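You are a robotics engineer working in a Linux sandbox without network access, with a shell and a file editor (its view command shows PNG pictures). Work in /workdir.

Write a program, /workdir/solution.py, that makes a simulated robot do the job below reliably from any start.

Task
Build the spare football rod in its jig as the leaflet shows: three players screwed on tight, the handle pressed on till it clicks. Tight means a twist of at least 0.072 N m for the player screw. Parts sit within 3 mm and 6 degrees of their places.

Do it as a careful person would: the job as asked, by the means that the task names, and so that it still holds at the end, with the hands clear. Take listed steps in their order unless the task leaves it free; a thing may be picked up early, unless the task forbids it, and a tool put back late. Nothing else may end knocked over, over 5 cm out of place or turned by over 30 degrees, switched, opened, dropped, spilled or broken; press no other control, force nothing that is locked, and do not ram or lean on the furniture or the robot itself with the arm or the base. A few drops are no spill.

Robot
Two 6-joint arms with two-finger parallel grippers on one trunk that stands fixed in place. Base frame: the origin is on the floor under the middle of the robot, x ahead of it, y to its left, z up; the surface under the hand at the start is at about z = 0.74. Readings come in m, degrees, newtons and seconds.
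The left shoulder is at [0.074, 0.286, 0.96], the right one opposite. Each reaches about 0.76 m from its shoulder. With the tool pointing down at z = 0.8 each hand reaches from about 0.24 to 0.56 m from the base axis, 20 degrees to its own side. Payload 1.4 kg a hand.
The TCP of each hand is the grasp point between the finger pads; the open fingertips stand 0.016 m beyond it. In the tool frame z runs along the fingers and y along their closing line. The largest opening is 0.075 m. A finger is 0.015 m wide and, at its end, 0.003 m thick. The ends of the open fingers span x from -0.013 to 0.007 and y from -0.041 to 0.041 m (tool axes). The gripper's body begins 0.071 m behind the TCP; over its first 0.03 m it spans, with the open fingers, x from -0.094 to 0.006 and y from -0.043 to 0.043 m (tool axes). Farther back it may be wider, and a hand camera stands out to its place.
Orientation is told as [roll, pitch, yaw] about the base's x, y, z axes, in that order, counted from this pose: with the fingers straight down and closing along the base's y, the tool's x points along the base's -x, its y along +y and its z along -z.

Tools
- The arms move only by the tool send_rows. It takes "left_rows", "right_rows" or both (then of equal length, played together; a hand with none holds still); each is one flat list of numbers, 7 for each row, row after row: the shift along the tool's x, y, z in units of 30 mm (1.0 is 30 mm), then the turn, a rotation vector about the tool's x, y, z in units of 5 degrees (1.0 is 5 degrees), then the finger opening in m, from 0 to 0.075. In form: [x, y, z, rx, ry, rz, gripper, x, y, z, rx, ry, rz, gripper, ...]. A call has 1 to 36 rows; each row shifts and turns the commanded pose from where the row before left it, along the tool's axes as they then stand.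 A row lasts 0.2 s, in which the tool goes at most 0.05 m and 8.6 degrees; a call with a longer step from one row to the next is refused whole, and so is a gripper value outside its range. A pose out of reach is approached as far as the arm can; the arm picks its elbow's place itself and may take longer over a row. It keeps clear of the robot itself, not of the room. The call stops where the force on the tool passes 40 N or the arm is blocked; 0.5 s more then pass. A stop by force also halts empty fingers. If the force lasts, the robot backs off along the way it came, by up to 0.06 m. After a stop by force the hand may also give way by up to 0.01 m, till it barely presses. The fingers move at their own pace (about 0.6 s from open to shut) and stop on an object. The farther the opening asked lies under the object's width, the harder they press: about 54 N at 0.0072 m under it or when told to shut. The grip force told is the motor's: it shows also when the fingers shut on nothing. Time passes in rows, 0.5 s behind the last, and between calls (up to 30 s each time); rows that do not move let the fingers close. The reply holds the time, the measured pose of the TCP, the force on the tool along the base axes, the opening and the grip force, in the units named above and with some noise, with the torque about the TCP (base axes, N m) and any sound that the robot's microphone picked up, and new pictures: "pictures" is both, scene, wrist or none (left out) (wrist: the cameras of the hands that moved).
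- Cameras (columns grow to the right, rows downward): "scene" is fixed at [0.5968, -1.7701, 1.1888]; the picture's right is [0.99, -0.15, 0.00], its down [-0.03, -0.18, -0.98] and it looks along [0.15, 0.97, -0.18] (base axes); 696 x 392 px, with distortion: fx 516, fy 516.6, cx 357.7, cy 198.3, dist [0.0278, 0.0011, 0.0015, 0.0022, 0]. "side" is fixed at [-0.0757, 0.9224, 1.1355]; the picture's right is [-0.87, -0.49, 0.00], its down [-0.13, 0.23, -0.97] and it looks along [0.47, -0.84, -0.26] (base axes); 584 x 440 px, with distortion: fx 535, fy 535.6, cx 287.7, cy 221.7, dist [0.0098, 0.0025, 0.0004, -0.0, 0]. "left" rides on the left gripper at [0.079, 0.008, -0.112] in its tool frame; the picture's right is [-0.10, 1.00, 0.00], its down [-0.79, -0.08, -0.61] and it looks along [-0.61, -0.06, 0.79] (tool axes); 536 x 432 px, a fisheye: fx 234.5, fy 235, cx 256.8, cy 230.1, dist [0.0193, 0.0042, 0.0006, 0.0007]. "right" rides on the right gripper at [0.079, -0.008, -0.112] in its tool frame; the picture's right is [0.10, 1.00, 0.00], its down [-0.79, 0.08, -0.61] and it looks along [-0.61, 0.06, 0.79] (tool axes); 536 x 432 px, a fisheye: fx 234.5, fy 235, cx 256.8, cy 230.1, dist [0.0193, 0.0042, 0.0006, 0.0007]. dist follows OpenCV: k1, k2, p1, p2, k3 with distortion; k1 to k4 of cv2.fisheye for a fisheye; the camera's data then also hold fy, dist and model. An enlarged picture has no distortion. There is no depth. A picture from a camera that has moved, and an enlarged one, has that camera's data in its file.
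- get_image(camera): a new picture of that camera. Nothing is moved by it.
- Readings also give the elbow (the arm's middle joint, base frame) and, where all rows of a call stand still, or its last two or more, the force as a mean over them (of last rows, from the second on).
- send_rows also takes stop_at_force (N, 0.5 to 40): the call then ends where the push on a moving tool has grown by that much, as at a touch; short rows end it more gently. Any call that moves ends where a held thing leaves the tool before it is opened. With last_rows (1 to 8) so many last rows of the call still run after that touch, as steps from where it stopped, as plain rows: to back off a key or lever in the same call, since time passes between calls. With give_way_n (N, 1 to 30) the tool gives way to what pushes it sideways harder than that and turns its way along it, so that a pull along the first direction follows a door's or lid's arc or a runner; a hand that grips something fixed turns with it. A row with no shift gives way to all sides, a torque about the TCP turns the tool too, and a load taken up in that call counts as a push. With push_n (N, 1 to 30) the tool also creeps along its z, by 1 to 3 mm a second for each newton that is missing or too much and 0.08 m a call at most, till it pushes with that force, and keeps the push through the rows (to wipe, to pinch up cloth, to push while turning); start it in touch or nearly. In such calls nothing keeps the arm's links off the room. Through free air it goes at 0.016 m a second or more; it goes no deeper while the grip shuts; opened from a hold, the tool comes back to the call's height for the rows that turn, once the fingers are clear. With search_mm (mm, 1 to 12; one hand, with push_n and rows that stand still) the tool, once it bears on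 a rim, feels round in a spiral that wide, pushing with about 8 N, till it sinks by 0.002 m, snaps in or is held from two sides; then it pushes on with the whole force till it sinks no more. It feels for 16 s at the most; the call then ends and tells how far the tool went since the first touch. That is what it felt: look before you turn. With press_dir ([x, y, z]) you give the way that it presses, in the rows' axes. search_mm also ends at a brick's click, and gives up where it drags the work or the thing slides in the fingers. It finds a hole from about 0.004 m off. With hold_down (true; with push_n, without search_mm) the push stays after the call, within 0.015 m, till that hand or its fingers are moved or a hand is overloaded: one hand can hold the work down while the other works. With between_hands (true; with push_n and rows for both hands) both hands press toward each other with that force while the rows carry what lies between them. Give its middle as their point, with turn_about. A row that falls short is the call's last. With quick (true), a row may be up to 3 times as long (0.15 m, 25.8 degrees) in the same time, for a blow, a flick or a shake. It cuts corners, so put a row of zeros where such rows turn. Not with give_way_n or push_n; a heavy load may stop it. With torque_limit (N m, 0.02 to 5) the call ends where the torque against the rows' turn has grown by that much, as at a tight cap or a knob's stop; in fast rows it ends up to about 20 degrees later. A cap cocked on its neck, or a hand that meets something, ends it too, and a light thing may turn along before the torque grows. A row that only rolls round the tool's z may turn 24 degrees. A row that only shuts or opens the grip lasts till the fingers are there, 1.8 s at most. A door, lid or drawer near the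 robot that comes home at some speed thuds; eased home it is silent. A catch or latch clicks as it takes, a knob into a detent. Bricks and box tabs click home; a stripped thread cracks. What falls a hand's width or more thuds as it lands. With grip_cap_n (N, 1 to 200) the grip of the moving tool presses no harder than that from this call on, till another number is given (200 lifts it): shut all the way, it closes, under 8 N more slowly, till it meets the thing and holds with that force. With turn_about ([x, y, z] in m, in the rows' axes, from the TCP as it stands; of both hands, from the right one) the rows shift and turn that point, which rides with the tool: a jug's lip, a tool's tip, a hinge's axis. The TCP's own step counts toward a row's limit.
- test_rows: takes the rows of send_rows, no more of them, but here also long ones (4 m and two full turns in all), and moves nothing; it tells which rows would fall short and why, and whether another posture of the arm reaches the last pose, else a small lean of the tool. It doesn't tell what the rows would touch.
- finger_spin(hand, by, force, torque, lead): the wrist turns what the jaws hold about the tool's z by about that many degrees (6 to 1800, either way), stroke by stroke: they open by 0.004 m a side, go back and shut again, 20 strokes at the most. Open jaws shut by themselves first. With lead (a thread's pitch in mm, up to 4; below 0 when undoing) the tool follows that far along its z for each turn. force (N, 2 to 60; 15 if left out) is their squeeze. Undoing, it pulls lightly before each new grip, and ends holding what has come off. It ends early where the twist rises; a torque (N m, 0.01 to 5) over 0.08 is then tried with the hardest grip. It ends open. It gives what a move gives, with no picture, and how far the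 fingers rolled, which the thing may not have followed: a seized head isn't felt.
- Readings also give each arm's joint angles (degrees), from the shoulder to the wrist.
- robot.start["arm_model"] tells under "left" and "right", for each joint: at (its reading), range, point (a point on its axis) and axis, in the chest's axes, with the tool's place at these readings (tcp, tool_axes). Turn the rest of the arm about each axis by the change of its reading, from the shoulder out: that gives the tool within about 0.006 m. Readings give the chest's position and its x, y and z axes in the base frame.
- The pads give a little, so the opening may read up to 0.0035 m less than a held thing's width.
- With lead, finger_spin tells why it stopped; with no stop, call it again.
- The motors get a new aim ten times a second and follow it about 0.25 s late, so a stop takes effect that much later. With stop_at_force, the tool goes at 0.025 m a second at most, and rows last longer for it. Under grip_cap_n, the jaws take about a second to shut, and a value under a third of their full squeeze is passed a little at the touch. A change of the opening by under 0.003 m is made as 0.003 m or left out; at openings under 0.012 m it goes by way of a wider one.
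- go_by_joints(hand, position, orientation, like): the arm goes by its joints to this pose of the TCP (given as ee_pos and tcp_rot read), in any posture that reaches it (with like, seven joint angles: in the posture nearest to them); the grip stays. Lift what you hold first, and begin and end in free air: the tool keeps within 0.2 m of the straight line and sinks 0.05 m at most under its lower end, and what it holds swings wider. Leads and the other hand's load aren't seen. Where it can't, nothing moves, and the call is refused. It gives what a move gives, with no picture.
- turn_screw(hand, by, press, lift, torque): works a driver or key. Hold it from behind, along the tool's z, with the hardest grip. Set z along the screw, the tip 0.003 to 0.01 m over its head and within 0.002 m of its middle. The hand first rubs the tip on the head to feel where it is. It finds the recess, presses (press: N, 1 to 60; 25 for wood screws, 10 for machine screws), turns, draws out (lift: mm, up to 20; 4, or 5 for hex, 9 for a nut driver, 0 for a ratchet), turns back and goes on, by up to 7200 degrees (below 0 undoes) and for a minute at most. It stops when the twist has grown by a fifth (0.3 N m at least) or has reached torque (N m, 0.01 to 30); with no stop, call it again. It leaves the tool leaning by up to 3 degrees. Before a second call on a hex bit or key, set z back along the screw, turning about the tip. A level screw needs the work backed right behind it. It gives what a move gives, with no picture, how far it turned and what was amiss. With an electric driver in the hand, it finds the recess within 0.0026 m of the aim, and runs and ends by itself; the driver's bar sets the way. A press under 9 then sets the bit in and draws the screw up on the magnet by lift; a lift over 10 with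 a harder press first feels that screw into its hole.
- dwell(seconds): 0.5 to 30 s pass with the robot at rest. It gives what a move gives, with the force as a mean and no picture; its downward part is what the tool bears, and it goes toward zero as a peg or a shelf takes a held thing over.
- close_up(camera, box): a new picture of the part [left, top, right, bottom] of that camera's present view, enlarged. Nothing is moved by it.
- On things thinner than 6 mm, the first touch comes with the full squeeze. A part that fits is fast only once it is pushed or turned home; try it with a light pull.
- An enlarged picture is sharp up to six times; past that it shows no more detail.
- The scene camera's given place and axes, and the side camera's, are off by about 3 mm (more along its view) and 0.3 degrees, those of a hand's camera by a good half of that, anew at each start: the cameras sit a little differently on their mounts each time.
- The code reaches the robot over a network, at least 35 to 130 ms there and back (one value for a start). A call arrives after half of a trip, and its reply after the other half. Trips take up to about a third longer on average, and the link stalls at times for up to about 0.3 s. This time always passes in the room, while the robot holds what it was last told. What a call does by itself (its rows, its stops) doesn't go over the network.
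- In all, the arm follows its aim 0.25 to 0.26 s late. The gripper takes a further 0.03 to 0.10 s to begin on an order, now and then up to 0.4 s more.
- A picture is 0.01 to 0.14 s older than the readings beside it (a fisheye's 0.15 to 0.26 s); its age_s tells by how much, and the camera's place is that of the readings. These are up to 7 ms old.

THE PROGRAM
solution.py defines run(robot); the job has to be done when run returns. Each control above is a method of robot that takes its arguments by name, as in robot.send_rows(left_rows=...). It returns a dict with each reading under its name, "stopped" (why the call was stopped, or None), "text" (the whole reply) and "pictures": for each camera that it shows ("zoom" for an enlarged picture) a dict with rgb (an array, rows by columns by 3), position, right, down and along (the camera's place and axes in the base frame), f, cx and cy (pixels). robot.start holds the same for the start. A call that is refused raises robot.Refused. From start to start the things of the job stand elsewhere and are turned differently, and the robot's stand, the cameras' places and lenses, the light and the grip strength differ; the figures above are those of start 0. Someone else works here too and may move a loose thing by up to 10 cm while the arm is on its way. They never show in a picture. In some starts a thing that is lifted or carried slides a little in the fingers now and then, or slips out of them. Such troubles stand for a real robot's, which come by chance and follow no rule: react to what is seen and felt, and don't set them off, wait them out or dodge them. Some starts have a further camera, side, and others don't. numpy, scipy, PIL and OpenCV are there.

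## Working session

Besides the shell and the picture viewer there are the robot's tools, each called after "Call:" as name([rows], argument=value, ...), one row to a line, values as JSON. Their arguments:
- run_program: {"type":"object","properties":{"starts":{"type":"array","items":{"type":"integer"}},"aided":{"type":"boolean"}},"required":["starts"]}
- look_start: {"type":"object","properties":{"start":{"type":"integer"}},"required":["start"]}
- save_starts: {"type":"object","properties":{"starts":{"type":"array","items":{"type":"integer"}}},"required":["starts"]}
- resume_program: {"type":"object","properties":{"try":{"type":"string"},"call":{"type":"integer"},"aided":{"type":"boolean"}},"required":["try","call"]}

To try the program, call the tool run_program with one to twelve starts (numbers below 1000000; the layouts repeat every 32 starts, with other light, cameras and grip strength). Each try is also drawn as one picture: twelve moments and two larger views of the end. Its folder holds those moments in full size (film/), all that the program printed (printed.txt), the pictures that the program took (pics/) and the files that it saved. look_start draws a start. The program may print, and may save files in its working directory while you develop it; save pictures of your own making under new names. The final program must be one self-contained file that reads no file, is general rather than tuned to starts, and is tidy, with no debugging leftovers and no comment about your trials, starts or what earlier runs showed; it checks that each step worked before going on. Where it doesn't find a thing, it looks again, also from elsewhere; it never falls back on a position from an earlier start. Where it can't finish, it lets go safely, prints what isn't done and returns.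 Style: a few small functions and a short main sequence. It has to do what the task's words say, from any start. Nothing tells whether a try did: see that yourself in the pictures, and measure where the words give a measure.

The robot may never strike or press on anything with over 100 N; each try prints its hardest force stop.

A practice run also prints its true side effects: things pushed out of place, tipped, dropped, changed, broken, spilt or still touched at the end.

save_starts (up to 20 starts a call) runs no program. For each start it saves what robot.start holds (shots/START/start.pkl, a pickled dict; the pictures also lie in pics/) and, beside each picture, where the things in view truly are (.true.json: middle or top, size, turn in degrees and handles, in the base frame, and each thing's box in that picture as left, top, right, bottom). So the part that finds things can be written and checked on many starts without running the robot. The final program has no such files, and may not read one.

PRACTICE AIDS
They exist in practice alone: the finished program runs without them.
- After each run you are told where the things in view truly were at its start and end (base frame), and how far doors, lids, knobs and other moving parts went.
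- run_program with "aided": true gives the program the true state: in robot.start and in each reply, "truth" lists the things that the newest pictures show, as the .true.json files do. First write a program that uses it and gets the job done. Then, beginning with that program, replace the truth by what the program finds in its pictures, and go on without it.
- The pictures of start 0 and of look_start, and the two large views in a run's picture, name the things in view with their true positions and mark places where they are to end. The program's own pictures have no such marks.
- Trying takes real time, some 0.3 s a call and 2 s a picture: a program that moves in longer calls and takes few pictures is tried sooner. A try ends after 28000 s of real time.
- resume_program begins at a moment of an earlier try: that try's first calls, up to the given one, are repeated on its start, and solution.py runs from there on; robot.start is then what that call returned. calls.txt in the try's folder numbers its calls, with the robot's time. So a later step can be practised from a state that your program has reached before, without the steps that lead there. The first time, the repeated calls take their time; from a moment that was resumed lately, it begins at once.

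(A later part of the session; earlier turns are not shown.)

```bash
cd /workdir; cat src/c_*.py src/d_*.py
```

```text
# ---------------------------------------------------------------- the things' shapes

def jig_shape():
    shape = Shape(3)
    for y in np.array(NESTS) / MM:
        for side in (1, -1):
            shape.box((-21.9, y + side * 15.5, -14), (22.45, y + side * 20.4, -8.75), 0.9, DARK)
            shape.box((17.55, y + side * 11.4, -14), (22.45, y + side * 15.5, -8.75), 0.9, DARK)
            shape.box((-76.55, y + side * 11.5, -14), (-62.15, y + side * 15.95, -2.75), 0.9, DARK)
        shape.box((-81.45, y - 15.95, -14), (-76.55, y + 15.95, -2.75), 0.9, DARK)
        shape.box((-76.55, y - 11, -14), (-58, y + 11, -8), 0.7, DARK)
    for y in (-222, 246):
        shape.solid((-93, y, -44), (50, y + 32, -32))
    shape.box((-92, -234.9, -32), (50, 289.9, -14), 1.6, ANY, 6)
    shape.box((-19.8, 270.8, -14), (20, 287.9, 13.8), 1.5, WARM)
    return shape


def half_shape(up):
    """A player's front (up = 1) or back (-1) half, from the rod's line on its parting face, head to x."""
    shape, top = Shape(), up * 14
    shape.box((-76, -10.9, 0), (-61.4, 10.9, up * 8), 0.2, DARK)
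    shape.box((-61.4, -7.75, 0), (-37.1, 7.75, up * 6.6), 1.4, BLUE)
    shape.box((-37.1, -12.5, 0), (-22.2, 12.5, up * 10.5), 1.7, LIGHT)
    shape.solid((-22.2, -15, up * 8.2), (17, 15, top))
    shape.solid((17, -8, 0), (34, 8, up * 7))
    for x, out in ((-22.2, -X), (17, X)):
        groove = out[0] * 8.2
        shape.solid((x, -15, 0), (groove, 15, top))
        shape.edge((x, -15, 0), (x, 15, 0), out, -up * Z, 0, BLUE)
        shape.edge((x, -15, top), (x, 15, top), out, up * Z, 0, BLUE)
        shape.edge((groove, -15, 0), (groove, 15, 0), -out, -up * Z)
        for side in (1, -1):
            shape.edge((x, side * 15, 0), (x, side * 15, top), out, side * Y, 0, BLUE)
            shape.edge((x, side * 15, 0), (groove, side * 15, 0), -up * Z, side * Y, 0, BLUE)
    for side in (1, -1):
        shape.edge((-22.2, side * 15, top), (17, side * 15, top), up * Z, side * Y, 0, BLUE)
    if up > 0:
        shape.ring((0, 0, 14), 2.7, Z, DARK, 16, hole=True)
        for x, out in ((-18.7, -X), (-13.4, X)):
            shape.edge((x, -14, 14), (x, 14, 14), Z, Z + 0.01 * out, 0, LIGHT, 1.5)
    else:
        shape.ring((0, 0, -7.7), 3.8, Z, WARM, 16, hole=True)
        shape.ring((26.1, 0, 0), 9.85, Z, ANY, 24)
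    return shape


def handle_shape():
    """The handle, from its middle, with the bore to x."""
    shape = Shape(3)
    sides = turn(X, np.arange(-1, 8) * 45.0)[:, :3, 1]
    corners = turn(X, np.arange(9) * 45.0 - 22.5)[:, :3, 1] / np.cos(np.pi / 8)
    for before, side, a, b in zip(sides, sides[1:], corners, corners[1:]):
        shape.edge(15.6 * a - 45.9 * X, 15.6 * a + 48.1 * X, before, side, 0, WARM, 5)
        for out, length, radius in ((X, 48.1, 14.2), (-X, 45.9, 12)):
            shape.edge(15.6 * a + length * out, 15.6 * b + length * out, side, side + out, 0, WARM)
            shape.edge(radius * a + 50 * out, radius * b + 50 * out, out, side + out, 0, WARM)
    shape.solid((-47, -15, -6.4), (47, 15, 6.4))
    shape.solid((-47, -10.9, -10.9), (47, 10.9, 10.9))
    shape.solid((-47, -6.4, -15), (47, 6.4, 15))
    return shape


def rod_shape():
    """The rod, from its middle hole, with the plain end to x. It mirrors the room: only its holes and its ring show well."""
    shape = Shape(1.5)
    shape.solid((-330, -7.4, -3), (270, 7.4, 3))
    shape.solid((-330, -5.6, -5.6), (270, 5.6, 5.6))
    shape.solid((-330, -3, -7.4), (270, 3, 7.4))
    shape.tube((-284.6, 0, 0), (-274.7, 0, 0), 8, RED)
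    out = turn(X, np.arange(0, 360, 12.0))[:, :3, 1]
    for x, away in ((-284.6, -X), (-274.7, X)):
        shape.add(x * X + 8 * out, np.cross(X, out), out, unit(out + 0.01 * away), 0, RED)
    away = turn(Z, np.arange(0, 360, 15.0))[:, :3, 0]
    out = away * Y * 3 / 8 + np.sqrt(1 - (away[:, 1:2] * 3 / 8) ** 2) * Z
    for x in np.array(NESTS) / MM:
        shape.add(8 * out + (x + 3 * away) * X, unit(np.cross(out, away)), out, unit(out + 0.01 * away), 0, ANY)
    return shape


def end_shape():
    """The end of the rod that stands out of the jig, in the jig's frame."""
    shape = Shape(2)
    shape.tube((0, -328.5, 0), (0, -240, 0), 8)
    shape.tube((0, -284.6, 0), (0, -274.7, 0), 8, RED, 0.7)
    shape.ring((0, -330, 0), 6.8, -Y, ANY, 48)
    out = turn(Y, np.arange(0, 360, 8.0))[:, :3, 0]
    for y, away in ((-284.6, -Y), (-274.7, Y)):
        shape.add(y * Y + 8 * out, np.cross(Y, out), out, unit(out + 0.01 * away), 0, RED)
    return shape


def rest_shape(shape):
    """Adds the rod's rest to a shape, in the frame of the rod that lies in it."""
    shape.box((-230, -16, -22), (170, 16, -18), 1.5, WARM, 4)
    for x, side in itertools.product((-230, 150), (1, -1)):
        shape.box((x, side * 8, -18), (x + 20, side * 16, 0.9), 0.5, WARM)
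    return shape


def screw_shape():
    """A screw, from the top of its head, with the tip to x."""
    shape = Shape(1)
    shape.tube((1, 0, 0), (4, 0, 0), 4.45, ANY, 0.5)
    shape.tube((4.5, 0, 0), (30.3, 0, 0), 2.4, ANY, 0.7)
    for x, radius, normal, tone in ((0, 3.4, -X, ANY), (4, 4.45, X, ANY), (31, 1.85, X, STEEL)):
        shape.ring((x, 0, 0), radius, normal, tone, 24)
    shape.solid((0.3, -3.3, -3.3), (3.9, 3.3, 3.3))
    shape.solid((4, -1.8, -1.8), (30.8, 1.8, 1.8))
    return shape


def block_shape(*boxes, tone=WARM):
    shape = Shape(4)
    for low, high in boxes:
        shape.box(low, high, 0, tone)
    return shape


def tips_shape(opening):
    """The fingertips as the hand's own camera sees them."""
    shape = Shape(1)
    for side in (1, -1):
        y = side * opening / MM / 2
        shape.edge((6, y + side * 3, 14), (6, y + side * 6.5, -10), X, side * Y, 0, DARK)
        shape.edge((6, y + side * 0.5, 16), (6, y + side * 2.5, 16), X, Z, 0, DARK, 0.25)
        shape.edge((-8, y, 13), (-30, y, -9), -side * Y, Z - X, 0, DARK)
    return shape


JIG, BACK, FRONT, HANDLE, SCREW = jig_shape(), half_shape(-1), half_shape(1), handle_shape(), screw_shape()
ROD_HOME = turn(Z, 90)
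ROD, ROD_END, ROD_REST, RESTING_ROD = rod_shape(), end_shape(), rest_shape(Shape()), rest_shape(rod_shape())
SCREW_BLOCK = block_shape(((-20, -50, -20), (20, 50, 0)))
TOOL_BLOCK = block_shape(((-52, -35, -70), (52, 35, 0)))
TOOL_BLOCK.solid((-23, -23, 0), (23, 23, 162))
SCREWDRIVER = block_shape(((-50, -17, -15), (55, 17, 17)), ((55, -7, -15), (160, 7, 4)))
LEAFLET = block_shape(*(((20 * k, -245, 0), (200, 245, 35 * k + 25)) for k in range(8)))
UNSEEN = block_shape(((-300, -750, 0), (250, 650, 40)), ((230, -750, 0), (400, 650, 270)), ((0, -560, 0), (130, -400, 235)))
FINGER = np.array([(x, y, z) for z, back, thick in ((16, -6, 3), (-12, -34, 6.5), (-35, -63, 15), (-44, -94, 19), (-71, -94, 30))
                   for x in (6, back) for y in (0, thick)]) * MM
PALM = np.array(list(itertools.product((-94, 6), (-62, 62), (-71, -130)))) * MM
CAMERA = np.array([79, 0, -112]) * MM


def grid(low, high, step):
    """Points on the faces of a box."""
    points = np.array(list(itertools.product(*(np.linspace(a, b, int(np.ceil((b - a) / step)) + 1) for a, b in zip(low, high)))))
    return points[(np.isclose(points, low) | np.isclose(points, high)).any(1)]


def finger_skin(heights):
    back, thick = (np.interp(-np.array(heights) * MM, -FINGER[3::4, 2], FINGER[3::4, k]) for k in (0, 1))
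    return np.array([(x, y, z * MM) for z, b, t in zip(heights, back, thick) for x in np.linspace(6 * MM, b, 4) for y in (0, t)])


BLADE, SHANK = finger_skin((16, 13, 10, 6, 2, -3, -8, -14)), finger_skin((-21, -28, -35, -40, -44, -55, -66))
WRIST = np.vstack([grid((-0.094, -0.048, -0.105), (0.006, 0.048, -0.071), 0.034), grid((-0.075, -0.03, -0.2), (-0.013, 0.03, -0.13), 0.035),
                   CAMERA + grid((-0.012, -0.02, -0.012), (0.012, 0.02, 0.012), 0.024), CAMERA - (0.04, 0, 0)])
FOREARM, WRIST_MOTOR = grid((-0.095, -0.03, 0.07), (-0.025, 0.03, 0.28), 0.07), grid((-0.1, -0.033, 0.04), (0.03, 0.033, 0.11), 0.045)


def finger(side, opening, points=FINGER):
    return (points + opening / 2 * Y) * (1, side, 1)


# ---------------------------------------------------------------- an arm

STICTION = np.array([0.28, 0.85, 0.5, 0.35, 0.45, 0.45])
PLAY = np.array([0.18, 0, 0, 0, 0, 0.2])
STIFFNESS = np.array([80, 80, 70, 20, 10, 10])
FLAT = np.array([1, 1, 0, 0, 0, 1])
SHAKE = np.array([0, 0, 0, 0, 1.5, 1.5])
DRIFT = doubt(1.0, 0.4)
STRIDE = np.array([1.5, 1.5, 1.5, 2.5, 2.5, 3.5])
BASE, OFFSET, SAG, MOUNT, REST = (slice(a, b) for a, b in ((0, 3), (3, 9), (9, 12), (12, 18), (18, 24)))


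def camera_axes(picture):
    return Rotation.from_matrix(np.array([picture['right'], picture['down'], picture['along']]).T).as_matrix()


def yielding(q, load):
    """How far the joints yield when the tool exerts a load: a force, and the point on the tool where it acts."""
    force = load[0] @ forward(q)[:3, :3]
    return np.degrees(np.degrees(np.r_[force, np.cross(load[1], force)] @ jacobian(q)) / STIFFNESS)


class Arm:
    """An arm with its camera. Its readings are off, so a Kalman filter, fed with views of the jig and the fingers,
    keeps an `error`: the shoulder's place, the joints' offsets and sag, the camera's seat, and a rest that drifts."""

    def __init__(self, robot, hand):
        self.robot, self.hand, self.opening, self.parked = robot, hand, 0.075, False
        self.side, self.heard = 1 if hand == 'left' else -1, ''
        self.held, self.hold, self.wide = None, np.eye(4), 0.075
        self.error = np.r_[np.subtract(SHOULDERS[hand], (0.5, 0.15, 0.74 - TABLE)), np.zeros(6), 0.15, 0.5, 0.8, np.zeros(12)]
        self.unsure = np.diag(np.r_[0.1, 0.1, 0.005, 1, 1, 1, 3, 3, 3, 0.3, 0.4, 0.4,
                                    np.diag(doubt((2, 2, 3), 0.35)) ** 0.5, np.diag(DRIFT) ** 0.5] ** 2)
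        self.q, self.slack = None, np.zeros(6)
        self.read(robot.start)
        self.command, self.aim, self.load = forward(self.q), self.q, np.zeros((2, 3))
        self.lens = robot.start['pictures'][hand]
        self.seat = pose(self.told[:3, :3].T @ camera_axes(self.lens), CAMERA + self.side * 7.7 * MM * Y)

    def call(self, control, **arguments):
        try:
            reply = getattr(self.robot, control)(**arguments)
        except self.robot.Refused as refusal:
            raise Trouble('the robot refused: %s' % refusal)
        self.heard += str(reply.get('heard') or '')
        return reply

    def read(self, reply):
        self.reply, self.width = reply, reply[self.hand + '_grip_width']
        R = Rotation.from_euler('xyz', reply[self.hand + '_tcp_rot'], degrees=True).as_matrix()
        self.told = pose(R @ DOWN, reply[self.hand + '_ee_pos'])
        q = inverse(pose(p=-np.array(SHOULDERS[self.hand])) @ self.told)
        if self.q is not None:
            self.slack = np.clip(self.slack - (q - self.q), -PLAY, PLAY)
            distance, angle = apart(forward(self.q), forward(q))
            keep = np.r_[np.ones(18), np.full(6, np.exp(-(distance + angle * 0.003) / 0.2))]
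            self.error *= keep
            self.unsure *= np.outer(keep, keep)
            self.unsure[REST, REST] += DRIFT * (1 - keep[-1] ** 2) + doubt(0.2, 0.05)
        self.q = q
        self.carry()

    def carry(self):
        if self.held:
            self.held.T = self.tool @ self.hold

    def bend(self, q, error):
        """What the joints' true angles have beyond their readings."""
        return error[..., OFFSET] + error[..., SAG] * np.sin(np.radians(q[..., 1:4].cumsum(-1))) @ np.eye(6)[1:4]

    def at(self, q, error=None):
        """Where the tool truly is at these readings."""
        error = self.error if error is None else error
        return pose(p=error[..., BASE]) @ forward(q + self.bend(q, error)) @ twist(error[..., REST])

    def joints(self, T):
        """The readings at which the tool truly is at T."""
        q = inverse(pose(p=-self.error[BASE]) @ T @ inv(twist(self.error[REST])))
        return q - self.bend(q - self.bend(q, self.error), self.error)

    @property
    def tool(self):
        return self.at(self.q + self.slack)

    def mount(self, error):
        return self.seat @ twist(error[..., MOUNT])

    def camera(self, error):
        return self.at(self.q + self.slack, error) @ self.mount(error)

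    def effect(self, shown):
        """How a pose that depends on `error` follows each part of it."""
        return untwist(inv(shown(self.error)) @ shown(self.error + 1e-6 * np.eye(24))).T / 1e-6

    def doubt_of(self, T):
        """How unsure the arm is of where a thing that lies at T shows in its pictures."""
        effect = self.effect(lambda error: inv(self.camera(error)) @ T)
        return effect @ self.unsure @ effect.T

    def learn(self, shown, seen, information):
        """Takes in the pose `seen` that a picture gives for what `shown` works out from the error."""
        noise = np.linalg.inv(information + np.linalg.inv(doubt(1000, 300))) + doubt(0.1, 0.05)
        before = self.error.copy()
        for _ in range(3):
            effect = self.effect(shown)
            gain = self.unsure @ effect.T @ np.linalg.inv(effect @ self.unsure @ effect.T + noise)
            self.error = before + gain @ (untwist(inv(shown(self.error)) @ seen) + effect @ (self.error - before))
        self.unsure -= gain @ effect @ self.unsure
        self.carry()

    def reaches(self, q):
        """Whether these readings keep within the joints' ranges and off the beam under the shoulders."""
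        x, _, z = np.moveaxis(apply(forward(q), [(-0.044, 0, -0.06), CAMERA]), -1, 0)
        return (spare(q) > 0) & (np.hypot(x + 0.01, np.maximum(z + 0.182, 0)) > (0.205, 0.15)).all(-1)

    def rows(self, way):
        """The rows that lead the commanded pose through these poses. The robot rounds each; the next makes up for it."""
        rows, command = [], self.command
        for goal in way:
            distance, angle = apart(command, goal)
            for T in between(command, goal, int(max(distance / 0.048, angle / 8.4)) + 1):
                move = untwist(inv(command) @ T)
                move = np.r_[move[:3].round(4), np.radians(np.degrees(move[3:]).round(2))]
                command = command @ twist(move)
                rows.append((np.r_[move[:3] / 0.03, np.degrees(move[3:]) / 5, self.opening], command))
        return rows

    def send(self, aims, opening=None, load=None, **options):
        """Commands joint angles, one after the other, ahead by as much as the joints yield to the load, which changes evenly."""
        self.opening = self.opening if opening is None else opening
        aims = np.atleast_2d(aims)
        loads = np.linspace(self.load, self.load if load is None else load, len(aims) + 1)[1:]
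        rows = self.rows(forward(aims + [yielding(*both) for both in zip(aims, loads)]))
        if spare(aims).min() < min(-2.5, spare(self.aim) - 1):
            raise OutOfReach('a pose is out of reach')
        for first in range(0, len(rows), 36):
            numbers, commands = map(np.array, zip(*rows[first:first + 36]))
            order = {self.hand + '_rows': numbers.ravel().tolist()}
            if apart(self.command, commands)[0].max() > 0.03 and 'fall short' in self.call('test_rows', **order)['text']:
                raise OutOfReach('the arm cannot go that way')
            self.read(self.call('send_rows', **order, **options))
            self.command, self.load = commands[-1], loads[-1]
            self.aim = aims[-1] if first + 36 >= len(rows) else self.q
            if self.reply['stopped']:
                reason = self.reply['stopped']
                self.relax()
                raise Trouble('the arm was stopped: %s' % reason)
            if self.held and self.width < 2 * MM:
                raise Trouble('it slipped out of the hand')

    def relax(self):
        """Commands the very pose that is read."""
        self.command, self.aim, self.load = forward(self.q), self.q, np.zeros((2, 3))
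        self.read(self.call('go_by_joints', hand=self.hand, position=self.reply[self.hand + '_ee_pos'],
                            orientation=self.reply[self.hand + '_tcp_rot']))

    def follow(self, way, **options):
        """Goes through these readings, each joint commanded ahead by as much as it sticks."""
        aims, lead, rest = [], np.clip(self.aim - self.q, -STICTION, STICTION), self.q + self.slack
        for q in way:
            moving = np.abs(q - rest) > 0.1
            lead = np.where(moving, np.sign(q - rest) * (0.9 * STICTION + PLAY), lead)
            rest = np.where(moving, q, rest)
            aims.append(q + lead)
        self.send(aims, **options)

    def glide(self, T, step=0.012):
        """Goes straight to T."""
        distance, angle = apart(self.tool, T)
        self.follow(self.joints(between(self.tool, T, int(max(distance / step, angle / 5)) + 1)))

    def rise(self, way, step=0.012):
        """Takes the tool up; where it cannot go straight, the shoulder lifts it."""
        try:
            self.glide(pose(p=way) @ self.tool, step)
        except OutOfReach:
            self.follow(self.q - np.outer(np.arange(1, 6), np.eye(6)[1]))

    def peck(self, goal, hold, back):
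        """Backs off and comes afresh, always in the same manner, so that the frame at `hold` on the tool misses the goal
        by much the same each time; gives that miss. The first joint is too coarse for small steps: the wrist stands in."""
        q, top = (self.joints(pose(p=step) @ goal @ inv(hold)) for step in (0 * back, back))
        lead = np.where(np.abs(q - top) > 0.3, 0.8 * np.sign(q - top) * STICTION, -0.17 * SHAKE)
        gap = self.q[0] + self.slack[0] - q[0]
        if abs(gap) < 0.35 and lead[0] == 0:
            follow = carried(hold) @ jacobian(q) * np.array([[1], [1], [1], [0.02], [0.02], [0.05]])
            step = np.r_[self.aim[0] - q[0], -gap * np.linalg.lstsq(follow[:, 1:], follow[:, 0], rcond=None)[0]]
        else:
            step = np.eye(6)[0] * -np.sign(gap) * (lead[0] == 0) * (0.8 * STICTION + PLAY)
        way = [top - lead + SHAKE] * 2 + [top - lead] * 2 + list(np.linspace(top, q, 5)[1:] + lead)
        self.send(way + step)
        return untwist(inv(goal) @ self.tool @ hold)

    def land(self, T, tolerance, touch=False):
        """Brings the tool to T, within the tolerance if a few tries do it; with `touch`, its fingertips feel for the table there."""
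        tip, miss = pose(T[:3, :3].T, TIP * Z), np.zeros(6)
        learnt = FLAT if touch else np.ones(6)
        for gain in (0.7, 0.5, 0.4, 0.3, 0.3, 0.3):
            miss += gain * learnt * (self.peck(T @ tip @ twist(-miss) @ shift(z=-5 * MM * touch), tip, 20 * MM * upward(T)) - miss)
            if np.linalg.norm((untwist(inv(T @ tip) @ self.tool @ tip) * learnt)[:3]) < tolerance:
                break

    def grip(self, opening):
        self.send([self.aim] * 3, opening)

    def look(self, points=None, margin=12):
        """The camera's whole picture, or an enlarged one of these points."""
        time.sleep(0.25)
        if points is None:
            picture = self.call('get_image', camera=self.hand)['pictures'][self.hand]
        else:
            size = np.array(self.lens['rgb'].shape[1::-1])
            pixels = np.clip(project(self.lens, apply(inv(self.camera(self.error)), points)), 0, size)
            half = np.clip(np.ptp(pixels, axis=0).max() / 2 + margin, 40, 150)
            middle = np.clip((pixels.min(0) + pixels.max(0)) / 2, half * 0.8, size - half * 0.8)
            box = np.clip([middle - half, middle + half], 0, size).astype(int).ravel().tolist()
            picture = self.call('close_up', camera=self.hand, box=box)['pictures']['zoom']
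        aside = pose((self.told @ self.seat)[:3, :3].T @ camera_axes(picture))
        view = View(picture, self.camera(self.error) @ aside)
        view.aside, margin = aside, int(picture['f'] / 90) + 1
        for side, k in itertools.product((1, -1), (0, 4, 8, 12)):
            view.cover(apply(self.tool, finger(side, self.width)[k:k + 8]), margin)
        view.cover(apply(self.tool, PALM), margin)
        return view

    def fix(self, view, others=(), shape=JIG, guess=np.eye(4), unsure=None):
        """Finds the jig in the view and learns from it where the tool is; says whether that worked."""
        unsure = 2 * self.doubt_of(np.eye(4)) if unsure is None else unsure
        if len(outline(view, shape, guess, others)[0]) < 35:
            return False
        seen, share, information = fit(view, shape, guess, unsure, others)
        note('fix', view, Thing(shape, guess), seen, share)
        if share < 0.55:
            return False
        self.learn(lambda error: inv(self.camera(error)), inv(self.camera(self.error)) @ seen, information / 4)
        view.eye = self.camera(self.error) @ view.aside
        return True

    def find_fingers(self):
        """Learns from the open fingertips how the camera truly sits on the hand."""
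        view = self.look(apply(self.tool, [(0, side * 0.045, z) for side in (1, -1) for z in (TIP, -0.02)]))
        view.free[3:-3, 3:-3] = 1
        seen, share, information = fit(view, tips_shape(self.width), self.tool, doubt(2, 0.3))
        if share > 0.6:
            self.learn(lambda error: inv(self.mount(error)), inv(self.camera(self.error)) @ seen, information / 16)
        return share > 0.6
```

```bash
cd /workdir; cat src/e_*.py src/f_*.py
```

```text
# ---------------------------------------------------------------- the bench and the ways over it

ABOVE, LEFT, RIGHT, NEARSIDE = (0, -15), (-70, 20), (70, 20), (0, 25)


class Thing:
    def __init__(self, shape, T):
        self.shape, self.T, self.placed, self.troubles, self.shunned = shape, T, False, 0, []

    def __iter__(self):
        return iter((self.shape, self.T))

    def boxes(self):
        return [apply(self.T, list(itertools.product(*solid.T))) for solid in self.shape.solids]

    def skin(self):
        return np.vstack([grid(*solid, 0.012) for solid in self.shape.solids])


class Relief:
    """How high things stand over each mm of the table, with three widths of margin."""
    CORNER, SIZE = np.array([-0.45, -0.85]), np.array([900, 1700])

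    def __init__(self, things):
        top = np.full(self.SIZE, TABLE - 1.5 * MM, np.float32)
        for box in sorted((box for thing in things for box in thing.boxes()), key=lambda box: box[:, 2].max()):
            cv2.fillConvexPoly(top, cv2.convexHull(self.cell(box)[:, ::-1].astype(np.int32)), box[:, 2].max())
        self.tight, self.easy, self.wide = (cv2.dilate(top, np.ones((n, n), np.uint8)) for n in (2, 7, 25))
        self.wide += 6 * MM

    def cell(self, points):
        return np.clip((points[..., :2] - self.CORNER) / MM + 0.5, 0, self.SIZE - 1).astype(int)

    def room(self, heights, points):
        """How far each set of points stays above the things."""
        cell = self.cell(points)
        return (points[..., 2] - heights[cell[..., 0], cell[..., 1]]).min(-1)

    def admits(self, arm, q, opening, heights, load=None, margin=0):
        """Whether the arm is in reach and clear at each of these readings; the fingertips and their load keep over `heights`."""
        fine = arm.reaches(q)
        tool, chain = arm.at(q[fine]), frames(q[fine] + arm.error[OFFSET])
        opening, margin = (np.broadcast_to(value, fine.shape)[fine] for value in (opening, margin))
        over_shanks = self.easy if heights is self.tight else self.wide
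        parts = [(over, finger(side, opening[:, None, None], part)) for over, part in ((heights, BLADE), (over_shanks, SHANK)) for side in (1, -1)]
        parts += [(self.wide, WRIST)] + ([] if load is None else [(heights, load)])
        room = [self.room(over, apply(tool, part)) for over, part in parts]
        room += [self.room(self.wide, apply(link, part) + arm.error[BASE]) for link, part in zip(chain[2:], (FOREARM, WRIST_MOTOR))]
        fine[fine] = np.min(room, 0) > margin
        return fine


class Bench:
    """The two arms and all that is known to be on the table."""

    def __init__(self, robot):
        self.arms = [Arm(robot, 'left'), Arm(robot, 'right')]
        self.things, self.doubtful, self.done, self.busy, self.surveys = [], [], set(), None, 0
        self.sides, self.rng = [ABOVE, RIGHT, LEFT, NEARSIDE], np.random.default_rng(0)
        self.jig, self.unseen = self.add(JIG, np.eye(4)), self.add(UNSEEN, shift(z=TABLE))

    def add(self, shape, T):
        self.things.append(Thing(shape, T))
        return self.things[-1]

    def all(self, shape):
        return [thing for thing in self.things if thing.shape is shape]

    def loose(self, shape):
        return [thing for thing in self.all(shape) if not thing.placed]

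    def lacks(self, shape):
        return len(self.all(shape)) < (3 if shape in (BACK, FRONT, SCREW) else 1)

    def but(self, *skip):
        return [thing for thing in self.things if thing not in skip]

    def travel(self, arm, *goals):
        """Takes the arm to the first of these readings to which there is a clear way; the other arm makes room."""
        for other in self.arms:
            if other is not arm and not other.parked:
                self.park(other)
        self.route(arm, goals)
        arm.parked = False

    def park(self, arm):
        self.route(arm, [np.array([55 * arm.side, 0, 105, 75, 0, 0.0])])
        arm.parked = True

    def route(self, arm, goals):
        relief, up = Relief(self.but(arm.held)), np.array([0, -1, 0, 0.5, 0, 0])
        load = apply(arm.hold, arm.held.skin()) if arm.held else None
        for _, goal, size in itertools.product(range(3), goals, (0, 2, 4, 7, 11, 16, 24, 34)):
            detours = size * (up + 0.45 * self.rng.normal(size=(24, 2, 6)) * (np.arange(24) > 0)[:, None, None])
            for detour in detours[:1 if size == 0 else None]:
                corners = [arm.q, *(detour + [arm.q, goal]), goal]
                way = np.vstack([np.linspace(a, b, int(np.abs((b - a) / STRIDE).max()) + 2)[1:] for a, b in zip(corners, corners[1:])])
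                out = np.minimum(*(apart(forward(way), forward(q))[0] for q in (arm.q, goal)))
                middle, margin = out > 0.02, np.clip(0.4 * (out - 0.03), 0, 0.022)
                if (relief.admits(arm, way[middle], arm.width, relief.wide, load, margin[middle]).all()
                        and relief.admits(arm, way[:-1][~middle[:-1]][1:], arm.width, relief.tight, load).all()):
                    with contextlib.suppress(OutOfReach):
                        return arm.follow(np.vstack([way[1:-1:2], goal]))
                    break
        raise Trouble('no clear way was found')

    def fix(self, arm, view):
        return arm.fix(view, self.but(self.jig, self.unseen))

    def look_at(self, point, distance, radius, side=ABOVE, arms=None):
        """An enlarged view round a point, from as near as an arm gets to that `side`: the hand's yaw and tilt."""
        relief, best = Relief(self.things), []
        for farther, arm in itertools.product((0, 0.05, 0.11), arms or self.arms):
            bearing = np.degrees(np.arctan2(*(point - arm.error[BASE])[1::-1]))
            yaw, tilt = (a.ravel() for a in np.meshgrid(np.arange(-90, 91, 15.0), np.arange(-20, 51, 5.0)))
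            hands = hand_at(np.zeros(3), bearing + yaw, tilt)
            sight = apply(hands, CAMERA + np.linspace(0, distance + farther, 60)[:, None] * unit((-0.27, 0, 1)))
            hands, sight = pose(p=point - sight[:, -1]) @ hands, sight + point - sight[:, -1:]
            q = arm.joints(hands)
            cost = np.abs(tilt - side[1]) + 0.15 * np.abs(yaw - side[0]) + 8 * arm.parked + 500 * farther
            hidden = relief.room(relief.wide - 6 * MM, np.where(sight[..., 2:] > point[2] + 0.018, sight, sight[:, :1]))
            cost += np.clip(-hidden / MM * 3, 0, 30) + 1000 * ~(relief.admits(arm, q, arm.width, relief.wide) & (spare(q) > 4))
            best.append((cost.min(), q[np.argsort(cost)[:min(8, np.sum(cost < 1000))]], arm))
        cost, q, arm = min(best, key=lambda b: b[0])
        if cost > 1000:
            raise Trouble('no arm can look there')
        self.travel(arm, *q)
        view = arm.look(round_about(point, radius))
        self.fix(arm, view)
        return view


# ---------------------------------------------------------------- finding things

def find_jig(arm, view):
    """Matches a plan of the board, light wood with dark nests, for each likely error of the camera's axes."""
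    step, eye = 3 * MM, view.eye
    corner = np.array([-0.105, -0.25])
    x, y = np.meshgrid(np.arange(corner[0], 0.065, step), np.arange(corner[1], 0.305, step), indexing='ij')
    board = np.full(x.shape, 0.4, np.float32)
    for (low, high), shade in [(JIG.solids[-2], 1)] + [(solid, 0) for solid in JIG.dark]:
        board[(x > low[0] - MM) & (x < high[0] + MM) & (y > low[1] - MM) & (y < high[1] + MM)] = shade
    board -= cv2.GaussianBlur(board, (0, 0), 8)
    best = []
    for angles in itertools.product((-5, -2.5, 0, 2.5, 5), (-5, -2.5, 0, 2.5, 5), (-8, -4, 0, 4, 8)):
        view.eye = pose(Rotation.from_euler('xyz', angles, degrees=True).as_matrix() @ eye[:3, :3], eye[:3, 3])
        points, colour, seen = view.plan(corner - (0.15, 0.25), (0.2, 0.55), BOARD + 4 * MM, step)
        wood = np.log(np.maximum(colour[..., 0] - 0.5 * colour[..., 2], 0) + 20)
        wood = (wood - cv2.GaussianBlur(wood * seen, (0, 0), 8) / (cv2.GaussianBlur(seen * np.float32(1), (0, 0), 8) + 1e-3)) * seen
        match = cv2.matchTemplate(wood.astype(np.float32), board, cv2.TM_CCOEFF_NORMED)
        off = np.linalg.norm(points[:match.shape[0], :match.shape[1], :2] - corner, axis=-1)
        match[off > 0.07 + 3 * arm.unsure[0, 0] ** 0.5] = -1
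        place = points[np.unravel_index(match.argmax(), match.shape)][:2] - corner
        best.append((match.max(), eye @ inv(view.eye) @ shift(*place)))
    view.eye = eye
    return any(arm.fix(view, guess=guess, unsure=doubt(4, 1.5)) for _, guess in sorted(best, key=lambda b: -b[0])[:3])


def ramp(value, low, high):
    return np.clip((value - low) / (high - low), 0, 1)


def marks(view):
    """How blue, wooden, orange, red and rough each pixel is."""
    size = max(1.0, view.lens['f'] * -view.eye[2, 2] / (view.eye[2, 3] - TABLE) / 1900)
    log = np.log(cv2.GaussianBlur(view.rgb, (0, 0), 0.8 * size ** 0.5) + 12)
    warm, green, light = log[..., 0] - log[..., 2], log[..., 1] - (log[..., 0] + log[..., 2]) / 2, log.mean(-1)
    grey = (np.abs(warm) < 0.2) & (np.abs(green) < 0.1) & (light > np.median(light) - 0.4)
    warm, green, light = (value - np.median(value[grey]) for value in (warm, green, light))
    rough = cv2.GaussianBlur(np.abs(light - cv2.GaussianBlur(light, (0, 0), 2 * size ** 0.5)), (0, 0), 1.5 * size)
    rough = ramp(rough - 2 * np.median(rough), 0.01 / size, 0.055 / size)
    red = ramp(-green, 0.15, 0.3)
    return dict(blue=ramp(-warm, 0.3, 0.55), wood=ramp(warm, 0.07, 0.16) * (1 - red), orange=ramp(warm, 0.45, 0.65) * (1 - red),
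                red=red, rough=cv2.morphologyEx(rough, cv2.MORPH_CLOSE, np.ones((int(4 * size) | 1,) * 2)))


def lying(height, pitch=0):
    return shift(z=TABLE + height * MM) @ turn(Y, pitch)


# For each kind: how it lies on the table, the heights at which it is sought, and the patches
# (mark, from x, to x, half width, weight) of its look from above; later patches are painted over earlier ones.
HALF_LOOK = [('blue', -85, 30, 24, -0.7), ('blue', -22, 17, 15, 1), ('blue', -61, -37, 8, 1)]
LOOKS = {
    BACK: (lying(14), (11,), HALF_LOOK),
    FRONT: (lying(0), (11,), HALF_LOOK),
    HANDLE: (lying(15.5), (16,), [('orange', -62, 62, 27, -0.7), ('orange', -50, 50, 15, 1)]),
    SCREWDRIVER: (lying(15), (18,), [('red', -60, 65, 24, -0.3), ('red', -48, -26, 15, 1), ('red', 34, 54, 10, 1), ('rough', 62, 150, 3, 1)]),
    SCREW_BLOCK: (lying(20), (20,), [('wood', -30, 30, 60, -0.4), ('wood', -20, 20, 50, 1), ('rough', -23, 23, 53, 3), ('rough', -17, 17, 47, 0)]),
    TOOL_BLOCK: (lying(70), (0, 70), [('wood', -62, 62, 45, -0.7), ('wood', -52, 52, 35, 1), ('red', -40, 52, 30, 1)]),
    RESTING_ROD: (lying(22), (22,), [('rough', -345, 285, 14, -0.5), ('rough', -330, 270, 8, 1), ('red', -285, -275, 8, 20)]),
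    LEAFLET: (lying(0), (2,), [('rough', -14, 0, 210, -0.5), ('rough', -2, 3, 210, 1)]),
    SCREW: (shift(x=-15 * MM) @ lying(4.8, 4.35), (3.5,), [('rough', *patch) for patch in (
        (-21, 22, 11, -0.8), (-21, 22, 8, -0.5), (-21, 22, 6.5, -0.3), (-18, 19, 5, 0), (-29, -19, 5, -1), (20, 30, 5, -1),
        (-15, 16, 3.5, 1), (-15.5, -10, 5.5, 1))]),
}
ROUGHLY = {BACK: doubt((3, 3, 1.5), (1, 1, 5)), FRONT: doubt((3, 3, 1.5), (1, 1, 5)), HANDLE: doubt((3, 3, 1.5), (10, 1, 5)),
           SCREW: doubt((1, 1.2, 0.1), (0.1, 0.1, 6), shift(x=-15 * MM))}


def plan_of(views, mark, low, high, heights, step, hidden, floor=TABLE):
    """The mean of a mark over the views, as seen from above; what the `hidden` things cover is left out."""
    x, y = np.meshgrid(np.arange(low[0], high[0], step), np.arange(low[1], high[1], step), indexing='ij')
    total, weight = np.zeros(x.shape), np.full(x.shape, 0.01)
    for view in views:
        view.marks = view.marks or marks(view)
        bare = view.without(hidden, floor)
        pixels = [view.project(np.stack([x, y, np.full(x.shape, floor + z * MM)], -1)) for z in heights]
        seen = np.all([bare.sees(p) for p in pixels], 0) / ((x - view.eye[0, 3]) ** 2 + (y - view.eye[1, 3]) ** 2 + 0.01) ** 2
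        total += seen * np.min([sample(view.marks[mark], p) for p in pixels], 0)
        weight += seen
    return (total / weight * (x > NEAR[0]) * (y > NEAR[1]) * (y < FAR[1])).astype(np.float32)


def spot(views, shape, low, high, hidden=(), headings=range(0, 360, 8), step=1.5 * MM, count=1, floor=TABLE):
    """The likeliest places of a thing that lies on the floor between two corners, with their scores (1 is a full match)."""
    origin, heights, patches = LOOKS[shape]
    corners = np.array([(x, y, 0) for _, a, b, w, _ in patches for x in (a, b) for y in (w, -w)]) * MM
    reach = np.ceil(np.abs(apply(turn(Z, list(headings)), corners)).max((0, 1))[:2] / step).astype(int)
    plans = {mark: plan_of(views, mark, low - reach * step, high + reach * step, heights, step, hidden, floor) for mark in {p[0] for p in patches}}
    cells = np.stack(np.meshgrid(*(np.arange(-n, n + 1) * step / MM for n in reach), indexing='ij'), -1)
    best = way = -1.0
    for angle in headings:
        x, y = np.moveaxis(cells @ turn(Z, angle)[:2, :2], -1, 0)
        paint = {mark: np.zeros(x.shape, np.float32) for mark in plans}
        for mark, a, b, w, weight in patches:
            paint[mark] += (weight - paint[mark]) * np.clip(0.5 + np.minimum(np.minimum(x - a, b - x), w - np.abs(y)) * MM / step, 0, 1)
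        score = sum(cv2.matchTemplate(plans[mark], paint[mark], cv2.TM_CCORR) for mark in plans) / sum(p[p > 0].sum() for p in paint.values())
        way, best = np.where(score > best, angle, way), np.maximum(score, best)
    found = []
    for _ in range(count):
        cell = np.unravel_index(best.argmax(), best.shape)
        place = shift(*(low + np.array(cell) * step), floor - TABLE) @ turn(Z, way[cell])
        found.append((best[cell], place @ origin))
        cv2.fillConvexPoly(best, cv2.convexHull(((apply(place, corners)[:, 1::-1] - low[::-1]) / step).astype(np.int32)), -1)
    return found


def calibrate(bench):
    """Finds the jig, and lets each arm learn its errors from several views of it."""
    left, right = bench.arms
    if not find_jig(left, left.look()):
        raise Trouble('the jig was not found')
    right.error[BASE] = left.error[BASE] + np.subtract(SHOULDERS['right'], SHOULDERS['left'])
    right.unsure[BASE, BASE] = left.unsure[BASE, BASE] + np.eye(3) * 0.006 ** 2
    find_jig(right, right.look())
    for arm in bench.arms:
        arm.find_fingers()
        for y, side in ((0.19, ABOVE), (0.05, RIGHT), (0.15, LEFT), (0.1, ABOVE)):
            bench.look_at(np.array([-0.02, arm.side * y, BOARD]), 0.22, 0.12, side, [arm])
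        arm.find_fingers()


def refine(bench, view, thing, unsure):
    """Fits a thing's outline near where it is thought to be; says whether it is there."""
    T, share, _ = fit(view, thing.shape, thing.T, unsure, bench.but(thing, bench.unseen))
    note('refine', view, thing, T, share)
    if share > 0.5:
        thing.T = T
    return share > 0.5


def shows_bore(bench, view, handle, T):
    """Whether the end that a handle at T turns to x has the bore, which is shaded unevenly; None if that end does not show."""
    face = apply(T, 50 * MM * X + np.arange(1, 10)[:, None, None] * MM * turn(X, np.arange(0, 360, 10.0))[:, :3, 1])
    pixels = view.project(face)
    if unit(view.eye[:3, 3] - face[0, 0]) @ T[:3, 0] > 0.3 and view.without(bench.but(handle, bench.unseen)).sees(pixels).all():
        light = np.log(sample(cv2.GaussianBlur(view.rgb, (0, 0), 1), pixels).mean(-1) + 12)
        note('bore', np.ptp(np.percentile(light, (8, 92))))
        return bool(np.ptp(np.percentile(light, (8, 92))) > 0.3)


def find_bore(bench, handle):
    """Looks at an end of the handle to learn which way round it lies; if neither shows, the way to the rod will tell."""
    for side, way in itertools.product((ABOVE, LEFT, RIGHT, NEARSIDE), (0, 180)):
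        with contextlib.suppress(Trouble):
            view = bench.look_at(apply(handle.T @ turn(Z, way), 0.09 * X), 0.17, 0.07, side)
            found = refine(bench, view, handle, doubt((3, 3, 1.5), (10, 1, 3)))
            bore = shows_bore(bench, view, handle, handle.T @ turn(Z, way)) if found else None
            if bore is not None:
                handle.T = handle.T @ turn(Z, way + 180 * (not bore))
                return


def find_near(bench, view, thing, radius, turned=180, others=()):
    """Seeks a thing within the radius of where it was, on the table or on the board; gives its score, or 0 if it is not there."""
    place, small, hidden = thing.T @ inv(LOOKS[thing.shape][0]), thing.shape is SCREW, bench.but(thing, bench.unseen) + list(others)
    floors = [(TABLE, NEAR - 0.01, FAR), (BOARD, BOARD_NEAR, BOARD_FAR)][::-1 if place[2, 3] > 0.02 else 1]
    for floor, low, high in floors[:1 if radius < 0.05 else 2]:
        low, high = np.maximum(place[:2, 3] - radius, low), np.minimum(place[:2, 3] + radius, high)
        headings = heading(place) + np.arange(-turned, turned + 1, 4 if small else 8)
        if (high > low + 2 * MM).all():
            (score, T), = spot([view], thing.shape, low, high, hidden, headings, (0.5 if small else 1.5) * MM, 1, floor)
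            note('near', view, thing, T, score)
            if score > (0.5 if turned > 90 else 0.4):
                thing.T = T @ turn(Z, 180 * (thing.shape is HANDLE and T[:3, 0] @ thing.T[:3, 0] < 0))
                return score * (refine(bench, view, thing, ROUGHLY[thing.shape]) or small)
    return 0


def find_halves(bench, views):
    """A front has a light stripe where a back is blue."""
    for score, T in spot(views, BACK, NEAR, FAR, bench.things, count=6):
        stripe = apply(T, -16 * MM * X)[:2]
        front = plan_of(views, 'blue', stripe - 2 * MM, stripe + 3 * MM, (13,), MM, ()).mean() < 0.75
        shape, T = (FRONT, T @ shift(z=-14 * MM)) if front else (BACK, T)
        if score > 0.45 and bench.lacks(shape):
            bench.add(shape, T)


def find_block(bench, views, shape):
    """Of the places that look like a block, takes the one where most of its outline shows in the three best views."""
    found = []
    for headings in ((0,), (90,), range(0, 180, 3)):
        for _, T in spot(views, shape, NEAR, FAR, bench.things, headings, count=3):
            best = sorted(views, key=lambda view: len(outline(view, shape, T, bench.things)[0]))[-3:]
            fits = [fit(view, shape, T, doubt((10, 10, 1), (0.5, 0.5, 5)), bench.things)[:2] for view in best]
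            found.append((np.mean([share for _, share in fits]), max(fits[::-1], key=lambda f: f[1])[0]))
    share, T = max(found, key=lambda f: f[0])
    note('block', place_text(T), share)
    if share > 0.75 - 0.1 * bench.surveys:
        bench.add(shape, T)


def find_fixtures(bench, views):
    """Finds the rod in its rest, the leaflet behind it, and the tools' blocks."""
    if bench.lacks(LEAFLET):
        (_, T), = spot(views, RESTING_ROD, np.array([0.05, -0.15]), np.array([0.25, 0.25]), bench.things, np.arange(75, 105, 0.5))
        bench.add(RESTING_ROD, T)
        (_, T), = spot(views, LEAFLET, np.array([T[0, 3] + 0.03, -0.16]), np.array([0.3, 0.1]), bench.things, range(-16, 17))
        bench.add(LEAFLET, T)
    for shape in filter(bench.lacks, (TOOL_BLOCK, SCREW_BLOCK)):
        find_block(bench, views, shape)


def find_screws(bench, views):
    """Looks closely at each place that may hold a screw, and keeps the likeliest; one that gave trouble counts for less."""
    wanted, found = 3 - len(bench.all(SCREW)), []
    for rough, T in spot(views, SCREW, NEAR, FAR, bench.things, step=MM, count=8):
        screw = Thing(SCREW, T)
        if rough > 0.25 and sum(score > 0.7 for score, _ in found) < wanted:
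            with contextlib.suppress(Trouble):
                view = bench.look_at(apply(T, 15 * MM * X), 0.2, 0.055)
                score = find_near(bench, view, screw, 0.02, others=[other for _, other in found])
                found += [(score - 0.3 * any(apart(screw.T, place)[0] < 0.03 for place in bench.doubtful), screw)] if score else []
    bench.things += [screw for _, screw in sorted(found, key=lambda f: -f[0])[:wanted]]


def find_on_board(bench):
    """Looks the jig's board over for parts that have fallen on it."""
    for y in NESTS:
        view = bench.look_at(np.array([-0.02, y, BOARD]), 0.25, 0.12, bench.sides[0])
        for shape in filter(bench.lacks, (BACK, FRONT, HANDLE, SCREW)):
            thing = Thing(shape, shift(-0.02, y, BOARD - TABLE) @ LOOKS[shape][0])
            if find_near(bench, view, thing, 0.11):
                bench.things.append(thing)


def survey(bench):
    """Looks the table over, each time from another side, and adds what it shows beyond the things that are known."""
    tiles = ((-.16, -.55), (.02, -.58), (.06, -.45), (-.16, -.35), (-.02, -.33), (.15, -.35), (.15, -.15), (-.16, -.15),
             (-.16, .05), (.15, .05), (.15, .25), (-.16, .25), (-.16, .42), (.06, .42))
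    views = [bench.look_at(np.array([x, y, TABLE]), 0.3, 0.125, bench.sides[0]) for x, y in tiles]
    bench.sides, bench.surveys = bench.sides[1:] + bench.sides[:1], bench.surveys + 1
    bench.things = bench.but(bench.unseen)
    find_halves(bench, views)
    for shape in filter(bench.lacks, (HANDLE, SCREWDRIVER)):
        (score, T), = spot(views, shape, NEAR, FAR, bench.things, range(0, 360, 3))
        if score > 0.5:
            bench.add(shape, T)
    find_fixtures(bench, views)
    if bench.lacks(TOOL_BLOCK) or bench.lacks(SCREW_BLOCK):
        bench.things.append(bench.unseen)
        raise Trouble("the tools' blocks were not found")
    find_screws(bench, views)
```

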